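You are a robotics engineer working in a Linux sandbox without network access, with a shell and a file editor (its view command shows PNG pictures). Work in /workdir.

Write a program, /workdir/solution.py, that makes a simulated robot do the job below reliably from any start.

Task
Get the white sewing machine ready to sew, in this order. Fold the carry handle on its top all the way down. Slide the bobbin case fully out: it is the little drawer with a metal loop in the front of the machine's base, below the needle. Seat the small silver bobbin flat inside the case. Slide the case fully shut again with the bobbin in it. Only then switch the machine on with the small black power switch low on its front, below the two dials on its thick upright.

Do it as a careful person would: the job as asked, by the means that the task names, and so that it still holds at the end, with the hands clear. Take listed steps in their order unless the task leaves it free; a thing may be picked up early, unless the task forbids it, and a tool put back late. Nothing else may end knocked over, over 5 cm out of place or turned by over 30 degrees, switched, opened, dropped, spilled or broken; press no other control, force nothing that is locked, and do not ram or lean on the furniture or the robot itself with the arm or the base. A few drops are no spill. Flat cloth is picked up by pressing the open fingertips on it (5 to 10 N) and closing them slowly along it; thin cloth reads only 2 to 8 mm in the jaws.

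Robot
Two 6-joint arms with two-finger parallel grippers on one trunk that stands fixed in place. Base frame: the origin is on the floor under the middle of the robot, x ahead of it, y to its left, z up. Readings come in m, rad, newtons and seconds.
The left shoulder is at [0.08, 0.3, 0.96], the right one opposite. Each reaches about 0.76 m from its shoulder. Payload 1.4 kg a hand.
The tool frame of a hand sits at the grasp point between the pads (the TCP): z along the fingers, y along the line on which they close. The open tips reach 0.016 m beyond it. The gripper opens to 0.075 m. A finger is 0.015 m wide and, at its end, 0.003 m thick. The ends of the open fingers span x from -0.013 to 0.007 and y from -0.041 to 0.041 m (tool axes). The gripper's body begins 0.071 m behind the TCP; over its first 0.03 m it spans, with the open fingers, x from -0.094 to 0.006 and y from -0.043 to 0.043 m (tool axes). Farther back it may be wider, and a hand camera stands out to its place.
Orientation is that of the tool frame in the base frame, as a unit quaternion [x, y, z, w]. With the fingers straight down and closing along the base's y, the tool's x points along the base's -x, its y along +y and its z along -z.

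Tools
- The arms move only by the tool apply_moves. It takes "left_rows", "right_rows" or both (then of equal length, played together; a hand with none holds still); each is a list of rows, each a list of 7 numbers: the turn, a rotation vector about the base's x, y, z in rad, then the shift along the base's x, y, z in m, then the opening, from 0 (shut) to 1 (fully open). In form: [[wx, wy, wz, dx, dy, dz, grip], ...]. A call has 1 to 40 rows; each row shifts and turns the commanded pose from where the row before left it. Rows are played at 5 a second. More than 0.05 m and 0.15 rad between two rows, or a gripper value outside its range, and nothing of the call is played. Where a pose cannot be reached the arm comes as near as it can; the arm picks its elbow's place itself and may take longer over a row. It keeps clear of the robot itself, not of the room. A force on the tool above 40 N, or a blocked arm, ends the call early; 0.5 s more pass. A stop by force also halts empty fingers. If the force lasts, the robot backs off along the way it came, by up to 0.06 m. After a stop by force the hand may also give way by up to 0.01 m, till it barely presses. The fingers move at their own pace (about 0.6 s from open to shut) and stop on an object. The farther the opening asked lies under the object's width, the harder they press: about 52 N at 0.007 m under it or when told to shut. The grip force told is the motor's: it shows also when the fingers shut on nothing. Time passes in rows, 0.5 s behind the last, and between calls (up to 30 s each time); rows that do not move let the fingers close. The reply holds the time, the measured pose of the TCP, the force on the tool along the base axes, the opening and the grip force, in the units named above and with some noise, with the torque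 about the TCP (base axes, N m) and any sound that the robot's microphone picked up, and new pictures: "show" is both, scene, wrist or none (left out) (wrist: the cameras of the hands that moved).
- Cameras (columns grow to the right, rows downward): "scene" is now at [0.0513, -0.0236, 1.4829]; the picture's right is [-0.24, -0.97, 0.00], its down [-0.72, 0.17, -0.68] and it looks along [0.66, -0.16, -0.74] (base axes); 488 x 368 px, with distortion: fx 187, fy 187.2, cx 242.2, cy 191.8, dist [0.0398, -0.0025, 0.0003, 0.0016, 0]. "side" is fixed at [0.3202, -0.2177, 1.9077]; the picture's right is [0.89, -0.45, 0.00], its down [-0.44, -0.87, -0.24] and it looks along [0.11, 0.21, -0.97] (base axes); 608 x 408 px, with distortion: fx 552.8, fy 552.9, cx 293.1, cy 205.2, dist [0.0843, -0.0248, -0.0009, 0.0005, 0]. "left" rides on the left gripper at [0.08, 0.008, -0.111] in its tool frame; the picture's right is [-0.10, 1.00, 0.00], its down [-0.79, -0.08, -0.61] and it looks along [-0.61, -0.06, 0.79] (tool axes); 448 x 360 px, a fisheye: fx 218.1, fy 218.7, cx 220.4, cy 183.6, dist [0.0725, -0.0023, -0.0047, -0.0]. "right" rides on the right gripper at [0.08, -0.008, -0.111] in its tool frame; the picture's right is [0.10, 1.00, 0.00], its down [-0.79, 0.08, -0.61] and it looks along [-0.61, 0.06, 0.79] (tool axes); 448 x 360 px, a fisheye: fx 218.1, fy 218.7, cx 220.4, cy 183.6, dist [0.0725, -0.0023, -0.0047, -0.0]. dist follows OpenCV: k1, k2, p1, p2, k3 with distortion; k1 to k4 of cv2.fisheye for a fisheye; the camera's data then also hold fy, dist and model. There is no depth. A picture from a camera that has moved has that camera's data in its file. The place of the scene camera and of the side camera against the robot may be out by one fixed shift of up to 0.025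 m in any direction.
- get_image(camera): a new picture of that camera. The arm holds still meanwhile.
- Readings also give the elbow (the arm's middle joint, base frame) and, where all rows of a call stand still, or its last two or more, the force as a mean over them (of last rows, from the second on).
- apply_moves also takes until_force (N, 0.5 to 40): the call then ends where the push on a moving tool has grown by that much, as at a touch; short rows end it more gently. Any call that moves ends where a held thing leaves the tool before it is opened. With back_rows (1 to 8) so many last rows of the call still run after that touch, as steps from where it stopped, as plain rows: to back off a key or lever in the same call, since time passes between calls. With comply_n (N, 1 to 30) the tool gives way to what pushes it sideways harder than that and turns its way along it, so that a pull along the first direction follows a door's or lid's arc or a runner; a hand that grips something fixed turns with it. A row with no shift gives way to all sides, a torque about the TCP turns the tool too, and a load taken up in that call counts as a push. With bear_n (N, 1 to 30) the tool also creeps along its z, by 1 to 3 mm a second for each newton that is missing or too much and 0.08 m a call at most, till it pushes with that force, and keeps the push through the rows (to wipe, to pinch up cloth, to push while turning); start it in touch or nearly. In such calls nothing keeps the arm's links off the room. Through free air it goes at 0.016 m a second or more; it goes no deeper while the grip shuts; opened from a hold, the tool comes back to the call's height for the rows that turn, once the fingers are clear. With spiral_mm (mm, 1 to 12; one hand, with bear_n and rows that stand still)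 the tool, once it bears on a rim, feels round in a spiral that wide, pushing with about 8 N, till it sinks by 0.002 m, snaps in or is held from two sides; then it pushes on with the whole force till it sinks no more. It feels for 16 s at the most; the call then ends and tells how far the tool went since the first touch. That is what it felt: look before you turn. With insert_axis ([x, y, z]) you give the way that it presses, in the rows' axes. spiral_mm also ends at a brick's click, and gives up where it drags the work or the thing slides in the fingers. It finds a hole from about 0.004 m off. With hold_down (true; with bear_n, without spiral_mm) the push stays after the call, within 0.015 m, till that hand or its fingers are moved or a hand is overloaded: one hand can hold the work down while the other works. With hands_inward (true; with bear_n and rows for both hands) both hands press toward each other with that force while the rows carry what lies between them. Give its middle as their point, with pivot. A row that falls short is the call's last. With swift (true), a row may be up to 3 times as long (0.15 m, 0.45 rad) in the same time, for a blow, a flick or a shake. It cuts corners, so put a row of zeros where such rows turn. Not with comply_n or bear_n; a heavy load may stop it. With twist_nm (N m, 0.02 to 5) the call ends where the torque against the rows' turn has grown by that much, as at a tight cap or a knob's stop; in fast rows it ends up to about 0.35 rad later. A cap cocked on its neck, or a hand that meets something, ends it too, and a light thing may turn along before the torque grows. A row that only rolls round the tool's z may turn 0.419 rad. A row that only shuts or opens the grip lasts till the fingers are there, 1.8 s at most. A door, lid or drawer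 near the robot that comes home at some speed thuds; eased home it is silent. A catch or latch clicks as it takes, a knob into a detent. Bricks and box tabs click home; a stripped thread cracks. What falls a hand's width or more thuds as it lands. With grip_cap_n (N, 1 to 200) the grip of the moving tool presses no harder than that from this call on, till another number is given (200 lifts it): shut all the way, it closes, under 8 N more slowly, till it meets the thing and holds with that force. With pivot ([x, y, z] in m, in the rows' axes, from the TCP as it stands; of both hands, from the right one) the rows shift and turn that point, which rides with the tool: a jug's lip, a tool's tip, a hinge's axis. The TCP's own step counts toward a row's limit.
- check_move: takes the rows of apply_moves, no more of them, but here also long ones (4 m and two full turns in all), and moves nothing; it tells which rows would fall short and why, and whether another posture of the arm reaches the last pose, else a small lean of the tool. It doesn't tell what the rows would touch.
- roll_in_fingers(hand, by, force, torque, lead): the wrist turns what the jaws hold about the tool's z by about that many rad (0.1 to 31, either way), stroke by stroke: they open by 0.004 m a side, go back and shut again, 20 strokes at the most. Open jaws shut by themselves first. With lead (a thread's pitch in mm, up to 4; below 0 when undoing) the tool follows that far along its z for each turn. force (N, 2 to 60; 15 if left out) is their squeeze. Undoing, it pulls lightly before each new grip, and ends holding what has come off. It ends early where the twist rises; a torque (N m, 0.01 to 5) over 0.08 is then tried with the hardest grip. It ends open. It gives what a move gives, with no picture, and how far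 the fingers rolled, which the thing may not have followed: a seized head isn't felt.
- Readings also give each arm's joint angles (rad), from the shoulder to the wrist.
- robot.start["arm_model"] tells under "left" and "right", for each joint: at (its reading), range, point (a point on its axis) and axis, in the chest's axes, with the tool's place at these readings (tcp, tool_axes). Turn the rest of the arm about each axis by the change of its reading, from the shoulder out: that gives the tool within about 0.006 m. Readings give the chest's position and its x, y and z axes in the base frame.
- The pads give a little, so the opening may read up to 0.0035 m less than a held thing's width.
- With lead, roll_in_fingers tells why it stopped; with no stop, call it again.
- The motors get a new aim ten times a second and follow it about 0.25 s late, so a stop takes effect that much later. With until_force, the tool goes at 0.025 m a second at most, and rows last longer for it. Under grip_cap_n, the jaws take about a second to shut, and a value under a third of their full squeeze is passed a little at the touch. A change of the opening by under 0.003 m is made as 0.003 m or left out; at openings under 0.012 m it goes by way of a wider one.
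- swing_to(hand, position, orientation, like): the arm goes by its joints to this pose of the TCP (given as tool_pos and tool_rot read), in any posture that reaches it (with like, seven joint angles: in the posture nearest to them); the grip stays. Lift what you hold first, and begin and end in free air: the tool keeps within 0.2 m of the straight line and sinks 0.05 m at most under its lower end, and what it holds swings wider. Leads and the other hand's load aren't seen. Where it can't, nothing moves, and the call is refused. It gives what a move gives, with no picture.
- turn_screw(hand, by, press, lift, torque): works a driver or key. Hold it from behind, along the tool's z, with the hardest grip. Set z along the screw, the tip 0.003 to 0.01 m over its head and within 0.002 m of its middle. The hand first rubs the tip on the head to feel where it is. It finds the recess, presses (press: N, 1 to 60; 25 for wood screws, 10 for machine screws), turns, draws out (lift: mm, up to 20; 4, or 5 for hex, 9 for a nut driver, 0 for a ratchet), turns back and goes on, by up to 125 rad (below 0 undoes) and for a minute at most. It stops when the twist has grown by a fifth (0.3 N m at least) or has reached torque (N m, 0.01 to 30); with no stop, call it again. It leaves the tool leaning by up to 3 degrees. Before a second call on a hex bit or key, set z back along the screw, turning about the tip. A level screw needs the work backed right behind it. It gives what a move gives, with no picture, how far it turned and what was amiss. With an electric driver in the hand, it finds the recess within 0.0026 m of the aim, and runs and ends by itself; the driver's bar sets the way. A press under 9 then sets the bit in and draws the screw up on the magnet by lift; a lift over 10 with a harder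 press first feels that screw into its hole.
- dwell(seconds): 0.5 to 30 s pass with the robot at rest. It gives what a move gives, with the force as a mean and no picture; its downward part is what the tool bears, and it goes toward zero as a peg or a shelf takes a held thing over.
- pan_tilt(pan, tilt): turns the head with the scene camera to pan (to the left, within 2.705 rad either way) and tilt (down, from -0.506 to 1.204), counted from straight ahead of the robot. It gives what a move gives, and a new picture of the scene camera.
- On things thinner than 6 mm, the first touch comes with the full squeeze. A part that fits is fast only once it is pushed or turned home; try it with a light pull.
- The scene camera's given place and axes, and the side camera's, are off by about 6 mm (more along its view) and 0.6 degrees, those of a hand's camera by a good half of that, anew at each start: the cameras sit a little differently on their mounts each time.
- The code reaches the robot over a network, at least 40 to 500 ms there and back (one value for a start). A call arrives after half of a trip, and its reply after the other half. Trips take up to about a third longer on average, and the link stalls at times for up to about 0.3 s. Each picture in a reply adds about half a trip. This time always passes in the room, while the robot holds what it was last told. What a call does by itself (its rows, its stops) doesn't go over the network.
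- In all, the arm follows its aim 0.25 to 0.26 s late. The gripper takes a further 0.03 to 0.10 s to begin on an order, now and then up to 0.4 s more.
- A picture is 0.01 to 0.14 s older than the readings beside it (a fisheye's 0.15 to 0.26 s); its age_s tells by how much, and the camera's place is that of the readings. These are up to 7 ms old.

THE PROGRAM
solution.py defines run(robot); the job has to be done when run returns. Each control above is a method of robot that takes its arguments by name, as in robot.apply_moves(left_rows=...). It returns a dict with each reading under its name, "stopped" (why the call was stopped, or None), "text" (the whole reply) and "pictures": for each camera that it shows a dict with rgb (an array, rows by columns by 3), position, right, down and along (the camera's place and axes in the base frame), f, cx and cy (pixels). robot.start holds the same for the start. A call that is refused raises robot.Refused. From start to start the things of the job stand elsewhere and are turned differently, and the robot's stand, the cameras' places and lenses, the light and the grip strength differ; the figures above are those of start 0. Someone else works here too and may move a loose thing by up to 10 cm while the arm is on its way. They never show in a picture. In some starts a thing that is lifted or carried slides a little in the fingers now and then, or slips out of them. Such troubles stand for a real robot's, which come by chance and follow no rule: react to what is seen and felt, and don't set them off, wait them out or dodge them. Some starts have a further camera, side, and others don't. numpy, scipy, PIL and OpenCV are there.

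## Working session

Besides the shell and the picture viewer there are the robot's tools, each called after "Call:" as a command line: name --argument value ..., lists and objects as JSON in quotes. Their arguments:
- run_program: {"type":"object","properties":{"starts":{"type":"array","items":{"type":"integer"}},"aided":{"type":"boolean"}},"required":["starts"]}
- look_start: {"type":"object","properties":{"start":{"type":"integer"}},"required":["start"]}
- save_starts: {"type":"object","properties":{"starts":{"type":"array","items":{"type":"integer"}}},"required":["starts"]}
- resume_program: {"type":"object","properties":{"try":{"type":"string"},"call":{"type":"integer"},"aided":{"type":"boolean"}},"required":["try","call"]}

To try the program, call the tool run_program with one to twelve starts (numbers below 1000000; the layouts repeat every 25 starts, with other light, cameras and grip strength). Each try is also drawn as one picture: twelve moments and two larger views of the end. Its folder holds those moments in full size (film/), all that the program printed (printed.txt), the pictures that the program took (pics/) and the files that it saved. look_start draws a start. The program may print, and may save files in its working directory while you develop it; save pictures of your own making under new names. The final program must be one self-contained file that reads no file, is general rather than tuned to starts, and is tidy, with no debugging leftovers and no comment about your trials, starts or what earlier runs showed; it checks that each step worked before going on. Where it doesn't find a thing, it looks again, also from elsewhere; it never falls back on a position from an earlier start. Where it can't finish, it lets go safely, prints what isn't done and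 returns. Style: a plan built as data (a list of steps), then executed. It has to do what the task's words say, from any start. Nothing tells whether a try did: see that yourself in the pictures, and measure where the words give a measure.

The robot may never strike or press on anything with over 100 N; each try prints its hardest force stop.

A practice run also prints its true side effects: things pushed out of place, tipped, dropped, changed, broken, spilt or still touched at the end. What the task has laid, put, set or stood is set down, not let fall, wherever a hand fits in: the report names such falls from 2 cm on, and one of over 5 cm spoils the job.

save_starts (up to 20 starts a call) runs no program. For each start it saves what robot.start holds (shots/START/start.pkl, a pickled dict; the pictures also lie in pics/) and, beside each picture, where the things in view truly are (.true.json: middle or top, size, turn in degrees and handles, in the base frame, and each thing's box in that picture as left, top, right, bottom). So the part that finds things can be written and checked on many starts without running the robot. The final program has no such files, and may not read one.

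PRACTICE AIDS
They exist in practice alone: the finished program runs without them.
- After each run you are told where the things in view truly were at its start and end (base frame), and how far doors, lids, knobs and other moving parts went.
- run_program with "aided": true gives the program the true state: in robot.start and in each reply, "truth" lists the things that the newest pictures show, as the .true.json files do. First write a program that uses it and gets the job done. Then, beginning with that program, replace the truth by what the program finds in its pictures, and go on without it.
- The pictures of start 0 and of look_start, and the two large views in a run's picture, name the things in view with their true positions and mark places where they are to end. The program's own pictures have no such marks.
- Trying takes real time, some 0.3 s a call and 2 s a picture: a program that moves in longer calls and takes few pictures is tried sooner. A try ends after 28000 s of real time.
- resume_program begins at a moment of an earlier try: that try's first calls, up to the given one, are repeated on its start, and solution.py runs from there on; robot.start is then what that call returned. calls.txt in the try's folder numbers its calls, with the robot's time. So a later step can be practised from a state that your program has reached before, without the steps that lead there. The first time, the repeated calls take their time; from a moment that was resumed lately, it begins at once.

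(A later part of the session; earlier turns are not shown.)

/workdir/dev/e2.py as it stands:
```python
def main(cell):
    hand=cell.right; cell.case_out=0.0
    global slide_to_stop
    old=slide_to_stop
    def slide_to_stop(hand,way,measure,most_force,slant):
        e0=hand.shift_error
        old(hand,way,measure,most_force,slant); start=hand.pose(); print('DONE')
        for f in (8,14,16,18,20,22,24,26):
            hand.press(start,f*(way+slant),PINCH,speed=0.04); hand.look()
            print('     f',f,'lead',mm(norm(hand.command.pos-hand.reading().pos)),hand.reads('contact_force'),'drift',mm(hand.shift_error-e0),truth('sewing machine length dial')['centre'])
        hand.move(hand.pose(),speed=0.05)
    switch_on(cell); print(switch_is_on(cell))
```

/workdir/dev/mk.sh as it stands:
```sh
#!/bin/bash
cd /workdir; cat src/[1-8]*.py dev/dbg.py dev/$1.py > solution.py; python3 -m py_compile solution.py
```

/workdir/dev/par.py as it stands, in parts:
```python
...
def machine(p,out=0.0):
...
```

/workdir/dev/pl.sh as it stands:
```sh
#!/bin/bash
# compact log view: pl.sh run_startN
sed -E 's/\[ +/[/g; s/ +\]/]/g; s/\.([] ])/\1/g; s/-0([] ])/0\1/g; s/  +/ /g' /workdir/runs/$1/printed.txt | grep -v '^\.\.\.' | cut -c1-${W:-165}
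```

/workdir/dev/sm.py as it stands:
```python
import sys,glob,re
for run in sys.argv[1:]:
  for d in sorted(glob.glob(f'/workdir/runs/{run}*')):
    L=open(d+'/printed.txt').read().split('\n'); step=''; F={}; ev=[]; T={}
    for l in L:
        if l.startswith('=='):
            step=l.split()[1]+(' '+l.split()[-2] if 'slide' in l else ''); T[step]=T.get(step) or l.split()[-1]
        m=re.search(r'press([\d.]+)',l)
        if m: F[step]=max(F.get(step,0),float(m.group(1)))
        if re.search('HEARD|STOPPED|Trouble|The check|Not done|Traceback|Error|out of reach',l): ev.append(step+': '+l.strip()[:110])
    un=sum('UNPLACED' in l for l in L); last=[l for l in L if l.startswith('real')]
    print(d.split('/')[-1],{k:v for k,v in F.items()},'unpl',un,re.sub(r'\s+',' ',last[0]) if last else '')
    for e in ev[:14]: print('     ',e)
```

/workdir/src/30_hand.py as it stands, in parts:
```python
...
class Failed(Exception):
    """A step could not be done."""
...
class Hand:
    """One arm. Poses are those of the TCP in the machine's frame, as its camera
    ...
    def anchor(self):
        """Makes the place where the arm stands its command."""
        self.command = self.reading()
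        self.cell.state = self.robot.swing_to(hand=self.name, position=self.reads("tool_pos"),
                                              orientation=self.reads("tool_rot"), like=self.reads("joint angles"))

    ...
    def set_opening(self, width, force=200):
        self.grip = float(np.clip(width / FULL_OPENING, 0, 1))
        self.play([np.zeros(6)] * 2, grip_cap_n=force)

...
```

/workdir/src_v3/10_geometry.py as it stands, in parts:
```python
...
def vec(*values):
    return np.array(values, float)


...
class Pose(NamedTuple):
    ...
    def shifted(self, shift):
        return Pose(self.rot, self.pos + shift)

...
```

```bash
cd /workdir && W=170 dev/pl.sh 018_start48 | grep -v ' look ' | sed 's/| H85.0 C0.0//; s/B\[.*\]0//; s/M\[.*//; s/miss\[[^]]*\]//' | sed -n '12,60p'; (python3 dev/mkres.py 017_start700005; cat dev/e2.py) > dev/x9.py; dev/mk.sh x9
```

```text
33 press6.6 r at[157.1 -86.2 96.5] [0 -0.1 -0.1] F[6.3 2.6 -1.7] w0.0125  P0.0001 B 
35 press7.7 r at[156.8 -85.9 96.6] [0 -0.1 -0.1] F[7.2 2.8 -1.8] w0.0125  P0.0002 B 
37 press8.8 r at[156.8 -86.2 96.5] [0 -0.2 -0.1] F[8.7 3.7 -2.4] w0.0125  P0.0002 B 
39 press10.0r at[157 -86.2 96.8] [-0.1 -0.2 -0.1] F[9.6 4 -2.4] w0.0125  P0.0003 B 
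41 press11.1r at[157 -86 96.3] [0.1 -0.2 -0.3] F[10.1 3.8 -2.6] w0.0125  P0.0003 B 
43 press12.2r at[157.6 -86.4 96.6] [-0.1 -0.3 0] F[12 5.2 -3.1] w0.0125  P0.0006 B 
45 press13.3r at[158.7 -86.2 96.2] [-0.3 -0.5 -0.5] F[10.6 3 -2.6] w0.0125  P0.0021 B 
47 press14.4r at[160.9 -86.2 96.9] [0 -0.7 -0.4] F[11.6 3.3 -2.9] w0.0125  P0.0043 B 
49 press15.5r at[162.8 -85.6 96.5] [-0.1 -0.6 -0.3] F[11.6 2.4 -2.8] w0.0125  P0.0066 B 
51 press16.6r at[165.1 -86.1 96.5] [-0.1 -0.8 -0.5] F[12.7 3.1 -3.1] w0.0122  P0.0093 B 
53 press16.6r at[166.5 -85.9 96.2] [0.2 -1.1 -0.9] F[15.8 6.4 -4.5] w0.0122  P0.01 B 
55 press17.7r at[166.4 -86.2 96.5] [0.1 -1.2 -0.9] F[16.3 6.4 -4.6] w0.0122  P0.01 B 
57 press18.8r at[166.6 -86.5 96.4] [0.2 -1 -1.1] F[18 7.5 -5.1] w0.0122  P0.01 B 
DONE
60 press8.8 r at[163.7 -84.1 96.4] [-0.1 0 -0.4] F[7.9 3.1 -1.9] w0.0122  P0.01 B 
 f 8 lead 32.6 [-6.2, 3.1, -0.4] drift [-4.3 3.5 -0.2] [0.691, -0.249, 0.92]
62 press15.5r at[167.5 -87 96.3] [-0.1 0 -1] F[13.9 5.8 -3.5] w0.0122  P0.01 B 
 f 14 lead 54.5 [-9.9, 6.5, 1.8] drift [-5.6 4.4 -0.1] [0.691, -0.249, 0.92]
64 press17.7r at[166.6 -86.4 96.2] [-0.3 -0.1 -1] F[16 6.4 -3.9] w0.0122  P0.01 B 
 f 16 lead 63.9 [-11.5, 6.8, 2.7] drift [-6 4.8 0.2] [0.691, -0.249, 0.92]
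66 press19.9r at[166.8 -86.3 96.5] [-0.2 -0.2 -1] F[17.5 6.6 -4.3] w0.0122  P0.01 B 
 f 18 lead 72.3 [-15.1, 7.4, 3.6] drift [-6.6 5.1 -0.1] [0.691, -0.249, 0.92]
68 press22.1r at[166.7 -86.8 96.1] [-0.1 -0.2 -0.8] F[21.4 9.5 -5.5] w0.0122  P0.01 B 
 f 20 lead 80.6 [-14.5, 7.9, 3.0] drift [-7 5.8 0.2] [0.691, -0.249, 0.92]
70 press24.3r at[166.7 -86.4 96.1] [-0.2 -0.3 -0.9] F[22.4 9 -5.6] w0.0122  P0.01 B 
 f 22 lead 89.2 [-17.5, 8.4, 4.5] drift [-7.5 6.1 0.3] [0.691, -0.249, 0.92]
72 press26.5r at[166.7 -86.3 96.2] [-0.1 -0.2 -0.9] F[24.7 10 -6.2] w0.0122  P0.01 B 
 f 24 lead 97.7 [-17.9, 9.4, 4.3] drift [-7.9 6.3 0.4] [0.691, -0.249, 0.92]
74 press28.7r at[166.9 -86.4 96.2] [0 -0.3 -1.1] F[26.2 10.2 -6.7] w0.0122  P0.01 B 
 f 26 lead 105.8 [-20.5, 10.5, 4.1] drift [-8.5 6.7 0.6] [0.691, -0.249, 0.92]
77 open r at[162.6 -83.3 97.4] F[1.8 1.3 -0.7] w0.0243  P0.01 B 
80 travel r at[125.3 -137.3 120.1] [-0.5 0.5 0.5] F[-3.6 -3.5 3.4] w0.0243  P0.01 B 
 read knob_edges 10.0
True
real 146 sim None  P0.01 B 
```

Call:
resume_program --try "017_start700005" --call 181 --aided true

```text
start 700005: the program ran to its end; ended at 233 s after 75 calls; force stops 0; side effects: none; picture: runs/019_start700005/film.png
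truly, at the start (base frame, m): sewing machine carry handle middle [0.583, -0.018, 1.095], turned to 0.0 degrees (shut 0.0, open 85.0); bobbin case middle [0.436, 0.019, 0.806], slid to 0.0 (shut 0.0, open 0.052); bobbin middle [0.284, 0.187, 0.776], turned -10.0 degrees; sewing machine bobbin case top [0.445, 0.028, 0.803], turned -45.0 degrees; sewing machine length dial middle [0.621, -0.178, 0.92], turned to 100.0 degrees (shut 0.0, open 150.0); presser foot lever middle [0.504, 0.053, 0.898], slid to 0.0 (shut 0.0, open 0.012); sewing machine start key middle [0.437, 0.041, 0.955], slid to -0.0 (shut 0.0, open 0.003); sewing machine stitch dial middle [0.62, -0.179, 0.995], turned to 0.0 degrees (shut 0.0, open 110.0); sewing machine reverse key middle [0.462, 0.016, 0.955], slid to -0.0 (shut 0.0, open 0.003); sewing machine tension dial middle [0.493, -0.03, 1.02], turned to 50.0 degrees (shut 0.0, open 100.0); sewing machine middle [0.58, -0.028, 0.916], turned -45.0 degrees; sewing machine plug middle [0.749, -0.296, 0.88], turned -135.0 degrees; sewing machine handwheel middle [0.733, -0.181, 0.995], turned to 0.0 degrees (shut 0.0, open 360.0); sewing machine cord middle [0.76, -0.232, 0.789]; thread spool middle [0.682, -0.081, 1.09], turned 135.0 degrees
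truly, at the end (base frame, m): sewing machine carry handle middle [0.568, -0.047, 1.067], turned to 85.0 degrees (shut 0.0, open 85.0); bobbin case middle [0.442, 0.009, 0.806], slid to 0.0 (shut 0.0, open 0.052); bobbin middle [0.452, 0.017, 0.809], turned -27.0 degrees; sewing machine bobbin case top [0.451, 0.019, 0.803], turned -44.0 degrees; sewing machine power middle [0.656, -0.201, 0.865], slid to 0.01 (shut 0.0, open 0.01); sewing machine length dial middle [0.63, -0.184, 0.92], turned to 100.0 degrees (shut 0.0, open 150.0); sewing machine stitch dial middle [0.63, -0.185, 0.995], turned to 0.0 degrees (shut 0.0, open 110.0); sewing machine start key middle [0.442, 0.031, 0.955], slid to -0.0 (shut 0.0, open 0.003); sewing machine plug middle [0.749, -0.296, 0.88], turned -135.0 degrees; sewing machine reverse key middle [0.467, 0.007, 0.955], slid to -0.0 (shut 0.0, open 0.003); sewing machine middle [0.586, -0.035, 0.916], turned -44.0 degrees; sewing machine handwheel middle [0.743, -0.185, 0.995], turned to -0.0 degrees (shut 0.0, open 360.0); presser foot lever middle [0.509, 0.045, 0.897], slid to 0.0008 (shut 0.0, open 0.012); sewing machine cord middle [0.765, -0.235, 0.789]; sewing machine tension dial middle [0.5, -0.039, 1.02], turned to 50.0 degrees (shut 0.0, open 100.0); thread spool middle [0.69, -0.086, 1.09], turned 136.0 degrees
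truly, parts that move: sewing machine carry handle turns from 0 (shut) to 85 (open) degrees: 0 at the start, 0 to 85 on the way, 85 at the end; bobbin case slides from 0 (shut) to 52 (open) mm: 0 at the start, 0 to 52 on the way, 0 at the end; sewing machine length dial turns from 0 (shut) to 150 (open) degrees: 100 at the start, 100 to 100 on the way, 100 at the end; presser foot lever slides from 0 (shut) to 12 (open) mm: 0 at the start, 0 to 0.8 on the way, 0.8 at the end; sewing machine start key slides from 0 (shut) to 3 (open) mm: -0 at the start, -0 to -0 on the way, -0 at the end; sewing machine stitch dial turns from 0 (shut) to 110 (open) degrees: 0 at the start, 0 to 0 on the way, 0 at the end; sewing machine reverse key slides from 0 (shut) to 3 (open) mm: -0 at the start, -0 to -0 on the way, -0 at the end; sewing machine tension dial turns from 0 (shut) to 100 (open) degrees: 50 at the start, 50 to 50 on the way, 50 at the end
....................................................................................................................................................................................................................................................................................................................................................................................................................................................................................................................................................................................................................................................................................................................................................................................................................................................................................................................................................................................................................................................................................................................................................................................................................................................................................................................................................................................................................................................................................................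...............................................................................................................................................................................................................................................................................................................................................................................................................................................................................................................................................................................................................................................................................................................................................................................................................................................................................................................................................................................................................................................................................................
```

```bash
cd /workdir && W=170 dev/pl.sh 019_start700005 | grep -v ' look ' | sed 's/| H85.0 C0.0//; s/B\[.*\]0//; s/miss\[[^]]*\]\[[^]]*\]//' | sed -n '14,60p'
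```

```text
36 press8.8 r at[155.7 -86.2 96.9]  F[8.3 3.2 -2.1] w0.0123  P0.0002  M[0.58, -0.028]-45.0
38 press10.0r at[156.3 -86.4 96.9]  F[9 3.3 -2.3] w0.0123  P0.0002  M[0.58, -0.028]-45.0
40 press11.1r at[156.2 -86.3 97.1]  F[10.2 3.9 -2.5] w0.0123  P0.0003  M[0.58, -0.028]-45.0
42 press12.2r at[156.9 -86.5 96.7]  F[10.6 3.5 -2.5] w0.0123  P0.0009  M[0.58, -0.028]-45.0
44 press13.3r at[158 -86.6 96.9]  F[11.7 4.1 -3] w0.0123  P0.0021  M[0.58, -0.028]-45.0
46 press14.4r at[160.9 -86.1 96.9]  F[11.1 2.4 -2.7] w0.0123  P0.0051  M[0.58, -0.028]-45.0
48 press14.4r at[165.9 -86.5 96.8]  F[13.3 5.4 -3.5] w0.0123  P0.01  M[0.58, -0.028]-45.0
50 press14.4r at[165.8 -86.3 96.9]  F[13.4 5.4 -3.5] w0.0123  P0.01  M[0.58, -0.028]-45.0
52 press15.5r at[166 -86.7 96.8]  F[14.8 6.4 -3.9] w0.0123  P0.01  M[0.58, -0.028]-45.0
DONE
55 press8.8 r at[163.5 -84.8 97]  F[8 3.3 -1.9] w0.0123  P0.01  M[0.58, -0.028]-45.0
 f 8 lead 32.4 [-8.0, 2.5, 2.3] drift [-4.8 3.3 0.2] [0.621, -0.179, 0.92]
57 press15.5r at[167.1 -87.4 96.6]  F[13.6 5.6 -3.5] w0.0123  P0.01  M[0.58, -0.028]-45.0
 f 14 lead 54.7 [-12.7, 5.7, 2.6] drift [-6.1 4.2 0.4] [0.621, -0.179, 0.92]
59 press17.7r at[166.5 -86.9 96.4]  F[15.8 6.4 -4.1] w0.0123  P0.01  M[0.58, -0.028]-45.0
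 f 16 lead 64.1 [-14.4, 5.2, 2.3] drift [-6.9 4.6 0.9] [0.621, -0.179, 0.92]
61 press19.9r at[166.5 -87.2 96.7]  F[18.3 7.7 -4.8] w0.0123  P0.01  M[0.58, -0.028]-45.0
 f 18 lead 72.4 [-15.6, 5.5, 5.6] drift [-7.6 5.4 0.9] [0.621, -0.179, 0.92]
63 press22.1r at[166.7 -86.6 97]  F[19.8 7.7 -5.2] w0.0123  P0.01  M[0.58, -0.028]-45.0
 f 20 lead 80.9 [-17.1, 6.2, 3.5] drift [-8.6 5.6 0.7] [0.621, -0.179, 0.92]
65 press24.3r at[167.2 -86.5 96.5]  F[21.1 7.4 -5.3] w0.0123  P0.01  M[0.581, -0.029]-45.0
 f 22 lead 89.0 [-16.7, 8.6, 5.4] drift [-10 5.7 1] [0.622, -0.179, 0.92]
67 press26.5r at[168.3 -86 96.6]  F[21.7 6.4 -5.5] w0.0123  P0.01  M[0.582, -0.03]-45.0
 f 24 lead 96.9 [-16.8, 8.7, 3.9] drift [-12.7 5.3 1.2] [0.624, -0.18, 0.92]
69 press28.7r at[173.6 -85.7 97.2]  F[19.4 2 -4.6] w0.0123  P0.01  M[0.586, -0.035]-44.0
 f 26 lead 102.6 [-8.8, 13.4, 0.9] drift [-21.1 4.6 0.8] [0.63, -0.184, 0.92]
72 open r at[161.7 -83.4 98.1] F[0.6 -0.1 -0.3] w0.0243  P0.01  M[0.586, -0.035]-44.0
75 travel r at[124.9 -137.2 120.1]  F[-3.5 -4.1 3.2] w0.0243  P0.01  M[0.586, -0.035]-44.0
 read knob_edges 10.0
True
real 168 sim None  P0.01  M[0.586, -0.035]-44.0
```

```bash
cd /workdir && cat > dev/x10.py <<'EOF'
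DONE=set()
_c2=carry_out
def carry_out(cell,step):
    if step.act is open_case and 'shift' not in DONE:
        DONE.add('shift'); cell.machine=cell.machine.shifted(cell.machine.rot@vec(-0.05,-0.06,0)); print('INJECT shift')
    return _c2(cell,step)
_g=Hand.guide
def guide(h,t,*a,**k):
    _g(h,t,*a,**k)
    n=int(abs(h.robot.start['left_tool_pos'][0])*1e4)%2
    if h.name=='left' and h.cell.held is not None and h.grip==0 and t.pos[0]>(-0.2,-0.15)[n] and 'drop' not in DONE:
        DONE.add('drop'); print('INJECT drop',n); h.set_opening(0.035); h.set_opening(0,force=25); h.anchor(); raise Failed('left the tool')
Hand.guide=guide
EOF
dev/mk.sh x10
```

```text
(no output)
```

Call:
run_program --starts '[103,104,107,121]' --aided true

```text
start 103: the program ran to its end; ended at 123 s after 100 calls; force stops 0; side effects: none; picture: runs/020_start103/film.png
truly, at the start (base frame, m): sewing machine carry handle middle [0.583, -0.018, 1.095], turned to 0.0 degrees (shut 0.0, open 85.0); bobbin case middle [0.436, 0.019, 0.806], slid to 0.0 (shut 0.0, open 0.052); bobbin middle [0.291, 0.177, 0.776], turned -42.0 degrees; sewing machine bobbin case top [0.445, 0.028, 0.803], turned -45.0 degrees; sewing machine power middle [0.639, -0.188, 0.865], slid to 0.0 (shut 0.0, open 0.01); sewing machine length dial middle [0.621, -0.178, 0.92], turned to 100.0 degrees (shut 0.0, open 150.0); presser foot lever middle [0.504, 0.053, 0.898], slid to 0.0 (shut 0.0, open 0.012); sewing machine start key middle [0.437, 0.041, 0.955], slid to -0.0 (shut 0.0, open 0.003); sewing machine stitch dial middle [0.62, -0.179, 0.995], turned to 0.0 degrees (shut 0.0, open 110.0); sewing machine reverse key middle [0.462, 0.016, 0.955], slid to -0.0 (shut 0.0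, open 0.003); sewing machine tension dial middle [0.493, -0.03, 1.02], turned to 50.0 degrees (shut 0.0, open 100.0); sewing machine middle [0.58, -0.028, 0.916], turned -45.0 degrees; sewing machine plug middle [0.749, -0.296, 0.88], turned -135.0 degrees; sewing machine handwheel middle [0.733, -0.181, 0.995], turned to 0.0 degrees (shut 0.0, open 360.0); sewing machine cord middle [0.76, -0.232, 0.789]; thread spool middle [0.682, -0.081, 1.09], turned 135.0 degrees
truly, at the end (base frame, m): sewing machine carry handle middle [0.562, -0.04, 1.067], turned to 85.0 degrees (shut 0.0, open 85.0); bobbin case middle [0.436, 0.019, 0.806], slid to 0.0 (shut 0.0, open 0.052); bobbin middle [0.291, 0.177, 0.776], turned -42.0 degrees; sewing machine bobbin case top [0.445, 0.028, 0.803], turned -45.0 degrees; sewing machine power middle [0.639, -0.188, 0.865], slid to 0.0 (shut 0.0, open 0.01); sewing machine start key middle [0.437, 0.041, 0.955], slid to -0.0 (shut 0.0, open 0.003); sewing machine reverse key middle [0.462, 0.016, 0.955], slid to -0.0 (shut 0.0, open 0.003); presser foot lever middle [0.504, 0.053, 0.898], slid to 0.0001 (shut 0.0, open 0.012); sewing machine tension dial middle [0.493, -0.03, 1.02], turned to 50.0 degrees (shut 0.0, open 100.0); sewing machine length dial middle [0.621, -0.178, 0.92], turned to 100.0 degrees (shut 0.0, open 150.0); sewing machine stitch dial middle [0.62, -0.179, 0.995], turned to 0.0 degrees (shut 0.0, open 110.0); sewing machine middle [0.58, -0.028, 0.916], turned -45.0 degrees; sewing machine plug middle [0.749, -0.296, 0.88], turned -135.0 degrees; sewing machine handwheel middle [0.733, -0.181, 0.995], turned to -0.0 degrees (shut 0.0, open 360.0); thread spool middle [0.682, -0.081, 1.09], turned 135.0 degrees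; sewing machine cord middle [0.76, -0.232, 0.789]
truly, parts that move: sewing machine carry handle turns from 0 (shut) to 85 (open) degrees: 0 at the start, 0 to 85 on the way, 85 at the end; bobbin case slides from 0 (shut) to 52 (open) mm: 0 at the start, 0 to 0 on the way, 0 at the end; sewing machine power slides from 0 (shut) to 10 (open) mm: 0 at the start, 0 to 0 on the way, 0 at the end; sewing machine length dial turns from 0 (shut) to 150 (open) degrees: 100 at the start, 100 to 100 on the way, 100 at the end; presser foot lever slides from 0 (shut) to 12 (open) mm: 0 at the start, 0 to 0.1 on the way, 0.1 at the end; sewing machine start key slides from 0 (shut) to 3 (open) mm: -0 at the start, -0 to -0 on the way, -0 at the end; sewing machine stitch dial turns from 0 (shut) to 110 (open) degrees: 0 at the start, 0 to 0 on the way, 0 at the end; sewing machine reverse key slides from 0 (shut) to 3 (open) mm: -0 at the start, -0 to -0 on the way, -0 at the end
..................................................................................................................................................................................................................................................................................................................................................................................................................................................................................................................................................................................................................................................................................................................................................................................................................................................................................................................................................................................................................................................................................................................................................................................................................................................................................................................................................................................................................................................................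.................................................................................................................................................................................................................................................................................................................................................................................................................................................................................................................................................................................................................................................................................................................................................................................................................................................................................................................................................................................................................................................................................................................................

start 104: the program ran to its end; ended at 259 s after 279 calls; force stops 0; side effects: none; picture: runs/020_start104/film.png
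truly, at the start (base frame, m): sewing machine carry handle middle [0.583, -0.018, 1.095], turned to 0.0 degrees (shut 0.0, open 85.0); bobbin case middle [0.436, 0.019, 0.806], slid to 0.0 (shut 0.0, open 0.052); bobbin middle [0.286, 0.205, 0.776], turned 80.0 degrees; sewing machine bobbin case top [0.445, 0.028, 0.803], turned -45.0 degrees; sewing machine length dial middle [0.621, -0.178, 0.92], turned to 100.0 degrees (shut 0.0, open 150.0); presser foot lever middle [0.504, 0.053, 0.898], slid to 0.0 (shut 0.0, open 0.012); sewing machine start key middle [0.437, 0.041, 0.955], slid to -0.0 (shut 0.0, open 0.003); sewing machine stitch dial middle [0.62, -0.179, 0.995], turned to 0.0 degrees (shut 0.0, open 110.0); sewing machine reverse key middle [0.462, 0.016, 0.955], slid to -0.0 (shut 0.0, open 0.003); sewing machine tension dial middle [0.493, -0.03, 1.02], turned to 50.0 degrees (shut 0.0, open 100.0); sewing machine middle [0.58, -0.028, 0.916], turned -45.0 degrees; sewing machine plug middle [0.749, -0.296, 0.88], turned -135.0 degrees; sewing machine handwheel middle [0.733, -0.181, 0.995], turned to 0.0 degrees (shut 0.0, open 360.0); sewing machine cord middle [0.76, -0.232, 0.789]; thread spool middle [0.682, -0.081, 1.09], turned 135.0 degrees
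truly, at the end (base frame, m): sewing machine carry handle middle [0.562, -0.04, 1.067], turned to 85.0 degrees (shut 0.0, open 85.0); bobbin case middle [0.436, 0.019, 0.806], slid to 0.0 (shut 0.0, open 0.052); bobbin middle [0.432, 0.023, 0.809], turned 76.0 degrees; sewing machine bobbin case top [0.445, 0.028, 0.803], turned -45.0 degrees; sewing machine power middle [0.646, -0.195, 0.865], slid to 0.01 (shut 0.0, open 0.01); sewing machine start key middle [0.437, 0.041, 0.955], slid to -0.0 (shut 0.0, open 0.003); sewing machine reverse key middle [0.462, 0.016, 0.955], slid to -0.0 (shut 0.0, open 0.003); presser foot lever middle [0.505, 0.053, 0.897], slid to 0.0007 (shut 0.0, open 0.012); sewing machine length dial middle [0.621, -0.178, 0.92], turned to 100.0 degrees (shut 0.0, open 150.0); sewing machine tension dial middle [0.493, -0.03, 1.02], turned to 50.0 degrees (shut 0.0, open 100.0); sewing machine stitch dial middle [0.62, -0.179, 0.995], turned to 0.0 degrees (shut 0.0, open 110.0); sewing machine middle [0.58, -0.028, 0.916], turned -45.0 degrees; sewing machine plug middle [0.749, -0.296, 0.88], turned -135.0 degrees; sewing machine handwheel middle [0.733, -0.181, 0.995], turned to -0.0 degrees (shut 0.0, open 360.0); thread spool middle [0.682, -0.081, 1.09], turned 135.0 degrees; sewing machine cord middle [0.76, -0.232, 0.789]
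truly, parts that move: sewing machine carry handle turns from 0 (shut) to 85 (open) degrees: 0 at the start, 0 to 85 on the way, 85 at the end; bobbin case slides from 0 (shut) to 52 (open) mm: 0 at the start, 0 to 52 on the way, 0 at the end; sewing machine length dial turns from 0 (shut) to 150 (open) degrees: 100 at the start, 100 to 100 on the way, 100 at the end; presser foot lever slides from 0 (shut) to 12 (open) mm: 0 at the start, 0 to 0.7 on the way, 0.7 at the end; sewing machine start key slides from 0 (shut) to 3 (open) mm: -0 at the start, -0 to -0 on the way, -0 at the end; sewing machine stitch dial turns from 0 (shut) to 110 (open) degrees: 0 at the start, 0 to 0 on the way, 0 at the end; sewing machine reverse key slides from 0 (shut) to 3 (open) mm: -0 at the start, -0 to -0 on the way, -0 at the end; sewing machine tension dial turns from 0 (shut) to 100 (open) degrees: 50 at the start, 50 to 50 on the way, 50 at the end
....................................................................................................................................................................................................................................................................................................................................................................................................................................................................................................................................................................................................................................................................................................................................................................................................................................................................................................................................................................................................................................................................................................................................................................................................................................................................................................................................................................................................................................................................................................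...............................................................................................................................................................................................................................................................................................................................................................................................................................................................................................................................................................................................................................................................................................................................................................................................................................................................................................................................................................................................................................................................................................

start 107: the program ran to its end; ended at 223 s after 275 calls; force stops 1, the hardest at 40 N; side effects: sewing machine was pushed out of place; picture: runs/020_start107/film.png
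truly, at the start (base frame, m): sewing machine carry handle middle [0.583, -0.018, 1.095], turned to 0.0 degrees (shut 0.0, open 85.0); bobbin case middle [0.436, 0.019, 0.806], slid to 0.0 (shut 0.0, open 0.052); bobbin middle [0.327, 0.154, 0.776], turned 118.0 degrees; sewing machine bobbin case top [0.445, 0.028, 0.803], turned -45.0 degrees; sewing machine length dial middle [0.621, -0.178, 0.92], turned to 100.0 degrees (shut 0.0, open 150.0); presser foot lever middle [0.504, 0.053, 0.898], slid to 0.0 (shut 0.0, open 0.012); sewing machine start key middle [0.437, 0.041, 0.955], slid to -0.0 (shut 0.0, open 0.003); sewing machine stitch dial middle [0.62, -0.179, 0.995], turned to 0.0 degrees (shut 0.0, open 110.0); sewing machine reverse key middle [0.462, 0.016, 0.955], slid to -0.0 (shut 0.0, open 0.003); sewing machine tension dial middle [0.493, -0.03, 1.02], turned to 50.0 degrees (shut 0.0, open 100.0); sewing machine middle [0.58, -0.028, 0.916], turned -45.0 degrees; sewing machine plug middle [0.749, -0.296, 0.88], turned -135.0 degrees; sewing machine handwheel middle [0.733, -0.181, 0.995], turned to 0.0 degrees (shut 0.0, open 360.0); sewing machine cord middle [0.76, -0.232, 0.789]; thread spool middle [0.682, -0.081, 1.09], turned 135.0 degrees
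truly, at the end (base frame, m): sewing machine carry handle middle [0.617, -0.11, 1.067], turned to 85.0 degrees (shut 0.0, open 85.0); bobbin case middle [0.454, -0.117, 0.806], slid to 0.052 (shut 0.0, open 0.052); bobbin middle [0.474, -0.099, 0.809], turned -16.0 degrees; sewing machine bobbin case top [0.461, -0.106, 0.803], turned -35.0 degrees; sewing machine power middle [0.72, -0.242, 0.865], slid to 0.0 (shut 0.0, open 0.01); sewing machine reverse key middle [0.509, -0.072, 0.955], slid to -0.0 (shut 0.0, open 0.003); sewing machine start key middle [0.48, -0.052, 0.955], slid to -0.0 (shut 0.0, open 0.003); sewing machine tension dial middle [0.548, -0.112, 1.02], turned to 50.0 degrees (shut 0.0, open 100.0); presser foot lever middle [0.545, -0.028, 0.897], slid to 0.0003 (shut 0.0, open 0.012); sewing machine middle [0.633, -0.095, 0.916], turned -35.0 degrees; sewing machine length dial middle [0.7, -0.236, 0.92], turned to 100.0 degrees (shut 0.0, open 150.0); sewing machine stitch dial middle [0.7, -0.236, 0.995], turned to 0.0 degrees (shut 0.0, open 110.0); sewing machine plug middle [0.749, -0.296, 0.88], turned -135.0 degrees; thread spool middle [0.743, -0.129, 1.09], turned 145.0 degrees; sewing machine cord middle [0.79, -0.246, 0.789]; sewing machine handwheel middle [0.811, -0.219, 0.995], turned to -0.0 degrees (shut 0.0, open 360.0)
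truly, parts that move: sewing machine carry handle turns from 0 (shut) to 85 (open) degrees: 0 at the start, 0 to 85 on the way, 85 at the end; bobbin case slides from 0 (shut) to 52 (open) mm: 0 at the start, 0 to 52 on the way, 52 at the end; sewing machine length dial turns from 0 (shut) to 150 (open) degrees: 100 at the start, 100 to 100 on the way, 100 at the end; presser foot lever slides from 0 (shut) to 12 (open) mm: 0 at the start, 0 to 0.3 on the way, 0.3 at the end; sewing machine start key slides from 0 (shut) to 3 (open) mm: -0 at the start, -0 to -0 on the way, -0 at the end; sewing machine stitch dial turns from 0 (shut) to 110 (open) degrees: 0 at the start, 0 to 0 on the way, 0 at the end; sewing machine reverse key slides from 0 (shut) to 3 (open) mm: -0 at the start, -0 to -0 on the way, -0 at the end; sewing machine tension dial turns from 0 (shut) to 100 (open) degrees: 50 at the start, 50 to 50 on the way, 50 at the end
...................................................................................................................................................................................................................................................................................................................................................................................................................................................................................................................................................................................................................................................................................................................................................................................................................................................................................................................................................................................................................................................................................................................................................................................................................................................................................................................................................................................................................................................................................................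................................................................................................................................................................................................................................................................................................................................................................................................................................................................................................................................................................................................................................................................................................................................................................................................................................................................................................................................................................................................................................................................................................

start 121: the program ran to its end; ended at 110 s after 100 calls; force stops 0; side effects: none; picture: runs/020_start121/film.png
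truly, at the start (base frame, m): sewing machine carry handle middle [0.654, -0.089, 1.095], turned to 0.0 degrees (shut 0.0, open 85.0); bobbin case middle [0.507, -0.052, 0.806], slid to 0.0 (shut 0.0, open 0.052); bobbin middle [0.288, 0.166, 0.776], turned -42.0 degrees; sewing machine bobbin case top [0.516, -0.042, 0.803], turned -45.0 degrees; sewing machine reverse key middle [0.532, -0.054, 0.955], slid to -0.0 (shut 0.0, open 0.003); sewing machine tension dial middle [0.564, -0.101, 1.02], turned to 50.0 degrees (shut 0.0, open 100.0); sewing machine start key middle [0.508, -0.03, 0.955], slid to -0.0 (shut 0.0, open 0.003); sewing machine length dial middle [0.691, -0.249, 0.92], turned to 100.0 degrees (shut 0.0, open 150.0); sewing machine stitch dial middle [0.691, -0.249, 0.995], turned to 0.0 degrees (shut 0.0, open 110.0); sewing machine middle [0.651, -0.099, 0.916], turned -45.0 degrees; presser foot lever middle [0.575, -0.017, 0.898], slid to 0.0 (shut 0.0, open 0.012); sewing machine plug middle [0.82, -0.367, 0.88], turned -135.0 degrees; sewing machine handwheel middle [0.804, -0.252, 0.995], turned to 0.0 degrees (shut 0.0, open 360.0); thread spool middle [0.753, -0.152, 1.09], turned 135.0 degrees; sewing machine cord middle [0.831, -0.303, 0.789]
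truly, at the end (base frame, m): sewing machine carry handle middle [0.632, -0.11, 1.067], turned to 85.0 degrees (shut 0.0, open 85.0); bobbin case middle [0.507, -0.052, 0.806], slid to 0.0 (shut 0.0, open 0.052); bobbin middle [0.288, 0.166, 0.776], turned -42.0 degrees; sewing machine bobbin case top [0.516, -0.042, 0.803], turned -45.0 degrees; sewing machine power middle [0.71, -0.259, 0.865], slid to 0.0 (shut 0.0, open 0.01); sewing machine start key middle [0.508, -0.03, 0.955], slid to -0.0 (shut 0.0, open 0.003); sewing machine reverse key middle [0.532, -0.054, 0.955], slid to -0.0 (shut 0.0, open 0.003); presser foot lever middle [0.575, -0.017, 0.898], slid to 0.0001 (shut 0.0, open 0.012); sewing machine tension dial middle [0.564, -0.101, 1.02], turned to 50.0 degrees (shut 0.0, open 100.0); sewing machine length dial middle [0.691, -0.249, 0.92], turned to 100.0 degrees (shut 0.0, open 150.0); sewing machine stitch dial middle [0.691, -0.249, 0.995], turned to 0.0 degrees (shut 0.0, open 110.0); sewing machine middle [0.651, -0.099, 0.916], turned -45.0 degrees; sewing machine plug middle [0.82, -0.367, 0.88], turned -135.0 degrees; sewing machine handwheel middle [0.804, -0.252, 0.995], turned to -0.0 degrees (shut 0.0, open 360.0); thread spool middle [0.753, -0.152, 1.09], turned 135.0 degrees; sewing machine cord middle [0.831, -0.303, 0.789]
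truly, parts that move: sewing machine carry handle turns from 0 (shut) to 85 (open) degrees: 0 at the start, 0 to 85 on the way, 85 at the end; bobbin case slides from 0 (shut) to 52 (open) mm: 0 at the start, 0 to 0 on the way, 0 at the end; sewing machine reverse key slides from 0 (shut) to 3 (open) mm: -0 at the start, -0 to -0 on the way, -0 at the end; sewing machine tension dial turns from 0 (shut) to 100 (open) degrees: 50 at the start, 50 to 50 on the way, 50 at the end; sewing machine start key slides from 0 (shut) to 3 (open) mm: -0 at the start, -0 to -0 on the way, -0 at the end; sewing machine length dial turns from 0 (shut) to 150 (open) degrees: 100 at the start, 100 to 100 on the way, 100 at the end; sewing machine stitch dial turns from 0 (shut) to 110 (open) degrees: 0 at the start, 0 to 0 on the way, 0 at the end; presser foot lever slides from 0 (shut) to 12 (open) mm: 0 at the start, 0 to 0.1 on the way, 0.1 at the end
.....................................................................................................................................................................................................................................................................................................................................................................................................................................................................................................................................................................................................................................................................................................................................................................................................................................................................................................................................................................................................................................................................................................................................................................................................................................................................................................................................................................................................................................................................................................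..............................................................................................................................................................................................................................................................................................................................................................................................................................................................................................................................................................................................................................................................................................................................................................................................................................................................................................................................................................................................................................................................................................
```

```bash
cd /workdir && python3 dev/sm.py 020 && W=150 dev/pl.sh 020_start103 | sed -n '/INJECT shift/,$p' | sed 's/| H85.0//; s/P0.0 B.*//' | uniq -c | cut -c5- | head -50
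```

```text
020_start103 {'fold': 4.0} unpl 9 real 197 sim 122.6 | H85.0 C0.0 P0.0 B[-349. -59. 6.]0 M[0.58, -0.028]-45.0
      slide out: Trouble with 'slide the bobbin case out': the left camera does not see the machine.
      slide out: Trouble with 'find the sewing machine again': the sewing machine is not in sight.
      slide out: Trouble with 'slide the bobbin case out': the left camera does not see the machine.
      slide out: Trouble with 'find the sewing machine again': the sewing machine is not in sight.
      slide out: Trouble with 'slide the bobbin case out': the left camera does not see the machine.
      slide out: Trouble with 'find the sewing machine again': the sewing machine is not in sight.
      take: Not done: slide the bobbin case out; seat the bobbin in the case; slide the bobbin case shut; take the left ha
020_start104 {'fold': 4.0, 'slide out': 4.0, 'slide shut': 5.0, 'switch': 14.4} unpl 3 real 543 sim 258.8 | H85.0 C0.0 P0.01 B[-141. -69. 39.]180 M[0.58, -0.028]-45.0
      slide out: Trouble with 'slide the bobbin case out': the left camera does not see the machine.
      seat: Trouble with 'seat the bobbin in the case': the bobbin is no longer where it was.
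      seat: Trouble with 'seat the bobbin in the case': left the tool.
      slide shut: HEARD thud
020_start107 {'fold': 4.0, 'slide out': 6.0} unpl 23 real 444 sim 222.6 | H85.0 C0.052 P0.0 B[-128. -94. 39.]180 M[0.633, -0.095]-35.0
      slide out: Trouble with 'slide the bobbin case out': the left camera does not see the machine.
      seat: Trouble with 'seat the bobbin in the case': left the tool.
      seat: STOPPED stopped in row 2 (left hand): the force on the tool passed its limit at 40 N (the readings are from af
      seat: Trouble with 'seat the bobbin in the case': the left hand was stopped: stopped in row 2 (left hand): the force
      seat: Trouble with 'seat the bobbin in the case': the hand cannot get at that place on the table.
      seat: Trouble with 'seat the bobbin in the case': the hand cannot get at that place on the table.
      seat: Trouble with 'seat the bobbin in the case': the hand cannot get at that place on the table.
      seat: Trouble with 'seat the bobbin in the case': the hand cannot get at that place on the table.
      seat: Trouble with 'seat the bobbin in the case': the bobbin is not in sight.
      seat: Trouble with 'seat the bobbin in the case': the hand cannot get at that place on the table.
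      take: Not done: seat the bobbin in the case; slide the bobbin case shut; take the left hand off the case; switch the
020_start121 {'fold': 4.0} unpl 9 real 186 sim 110.0 | H85.0 C0.0 P0.0 B[-444. -69. 6.]0 M[0.651, -0.099]-45.0
      slide out: Trouble with 'slide the bobbin case out': the left camera does not see the machine.
      slide out: Trouble with 'find the sewing machine again': the sewing machine is not in sight.
      slide out: Trouble with 'slide the bobbin case out': the left camera does not see the machine.
      slide out: Trouble with 'find the sewing machine again': the sewing machine is not in sight.
      slide out: Trouble with 'slide the bobbin case out': the left camera does not see the machine.
      slide out: Trouble with 'find the sewing machine again': the sewing machine is not in sight.
      take: Not done: slide the bobbin case out; seat the bobbin in the case; slide the bobbin case shut; take the left ha
  1 INJECT shift
  1 == slide the bobbin case out 42.8
  1 38 open l at[-311.3 159.7 114.6] F[0 0 -0.1] w0.0203  C0.0 
  1 40 travel l at[-262.8 -141.3 138.6] miss[-2.8 -1.3 -1.4][-0.2 0.1 0.1] F[-0.2 0.4 2.3] w0.0203  C0.0 
  1 41 look 0.13 26 d[0 0 0][0 0 0] now[-262.8 -141.3 138.6] UNPLACED
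  1 43 travel l at[-261.7 -140.7 175] miss[-1.7 -0.7 -5][0.1 0.9 0.2] F[-0.2 0.2 2.5] w0.0203  C0.0 
  1 44 look 0.13 25 d[0 0 0][0 0 0] now[-261.7 -140.7 175] UNPLACED
  1 46 travel l at[-233.3 -169.9 139.8] miss[-3.3 0.1 -0.2][-0.2 0.4 0] F[0.2 0.1 0.9] w0.0203  C0.0 
  1 47 look 0.18 38 d[0 0 0][0 0 0] now[-233.3 -169.9 139.8] UNPLACED
  1 Trouble with 'slide the bobbin case out': the left camera does not see the machine.
  1 51 travel l at[-259.9 -140.4 138.6] miss[0.1 -0.4 -1.4][0.3 0.5 0.1] F[0.2 0.1 -0.7] w0.0203  C0.0 
  1 53 travel r at[32.7 -276.9 140.2] miss[2.7 3.1 0.2][-0.1 -0.5 -0.3] F[-0.5 -1 1.2] w0.0  C0.0 
  1 Trouble with 'find the sewing machine again': the sewing machine is not in sight.
  1 58 open l at[-260.4 -139.8 138] F[0.1 0 0.2] w0.0203  C0.0 
  1 60 travel l at[-260.3 -140 137.8] miss[-0.3 0 -2.2][0.3 0.5 0.1] F[0 0 0.3] w0.0203  C0.0 
  1 61 look 0.14 27 d[0 0 0][0 0 0] now[-260.3 -140 137.8] UNPLACED
  1 63 travel l at[-262.8 -139.2 174.6] miss[-2.8 0.8 -5.4][0.4 0.9 0.2] F[-0.3 -0.2 3.4] w0.0203  C0.0 
  1 64 look 0.15 26 d[0 0 0][0 0 0] now[-262.8 -139.2 174.6] UNPLACED
  1 66 travel l at[-232.1 -169.8 141.6] miss[-2.1 0.2 1.6][-0.4 0.2 -0.1] F[0.4 0.1 -0.4] w0.0203  C0.0 
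  1 67 look 0.15 35 d[0 0 0][0 0 0] now[-232.1 -169.8 141.6] UNPLACED
  1 Trouble with 'slide the bobbin case out': the left camera does not see the machine.
  1 71 travel l at[-259.9 -141.2 139] miss[0.1 -1.2 -1][0.2 0.3 0.1] F[0.2 0.3 -0.8] w0.0203  C0.0 
  1 73 travel r at[31.5 -277.8 139.6] miss[1.5 2.2 -0.4][0 -0.2 -0.2] F[-0.3 -0.9 1.1] w0.0  C0.0 
  1 Trouble with 'find the sewing machine again': the sewing machine is not in sight.
  1 78 open l at[-260.2 -140.8 138.8] F[0.2 0.2 -0.3] w0.0203  C0.0 
  1 80 travel l at[-259.4 -140.4 138.4] miss[0.6 -0.4 -1.6][0.2 0.2 0.2] F[0 0.1 0] w0.0203  C0.0 
  1 81 look 0.14 28 d[0 0 0][0 0 0] now[-259.4 -140.4 138.4] UNPLACED
  1 83 travel l at[-261.5 -139.7 174.5] miss[-1.5 0.3 -5.5][0.3 0.7 0.2] F[-0.5 -0.1 3.5] w0.0203  C0.0 
  1 84 look 0.14 25 d[0 0 0][0 0 0] now[-261.5 -139.7 174.5] UNPLACED
  1 86 travel l at[-232.2 -168.9 140.7] miss[-2.2 1.1 0.7][-0.3 0.1 -0.1] F[0 -0.1 1] w0.0203  C0.0 
  1 87 look 0.15 35 d[0 0 0][0 0 0] now[-232.2 -168.9 140.7] UNPLACED
  1 Trouble with 'slide the bobbin case out': the left camera does not see the machine.
  1 91 travel l at[-259.8 -139.7 138.4] miss[0.2 0.3 -1.6][0.1 0.6 0.3] F[0.2 0 -0.3] w0.0203  C0.0 
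  1 93 travel r at[31 -279.2 139.5] miss[1 0.8 -0.5][-0.2 0 -0.1] F[-0.1 -0.1 0.1] w0.0  C0.0 
  1 Trouble with 'find the sewing machine again': the sewing machine is not in sight.
  1 == lay the bobbin down 108.6
  1 == take the left hand away 108.6
  1 99 travel l at[-259.9 -140 137.8] miss[0.1 0 -2.2][0.2 0.4 0.1] F[0 0 0.4] w0.0203  C0.0 
  1 == take the right hand away 120.9
  1 101 travel r at[31.2 -279.6 139.5] miss[1.2 0.4 -0.5][-0.2 0 -0.3] F[-0.1 0.1 -0.2] w0.0  C0.0 
  1 Not done: slide the bobbin case out; seat the bobbin in the case; slide the bobbin case shut; take the left hand off the case; switch the machine on; 
  1 real 197 sim 122.6  C0.0 
  3 
```

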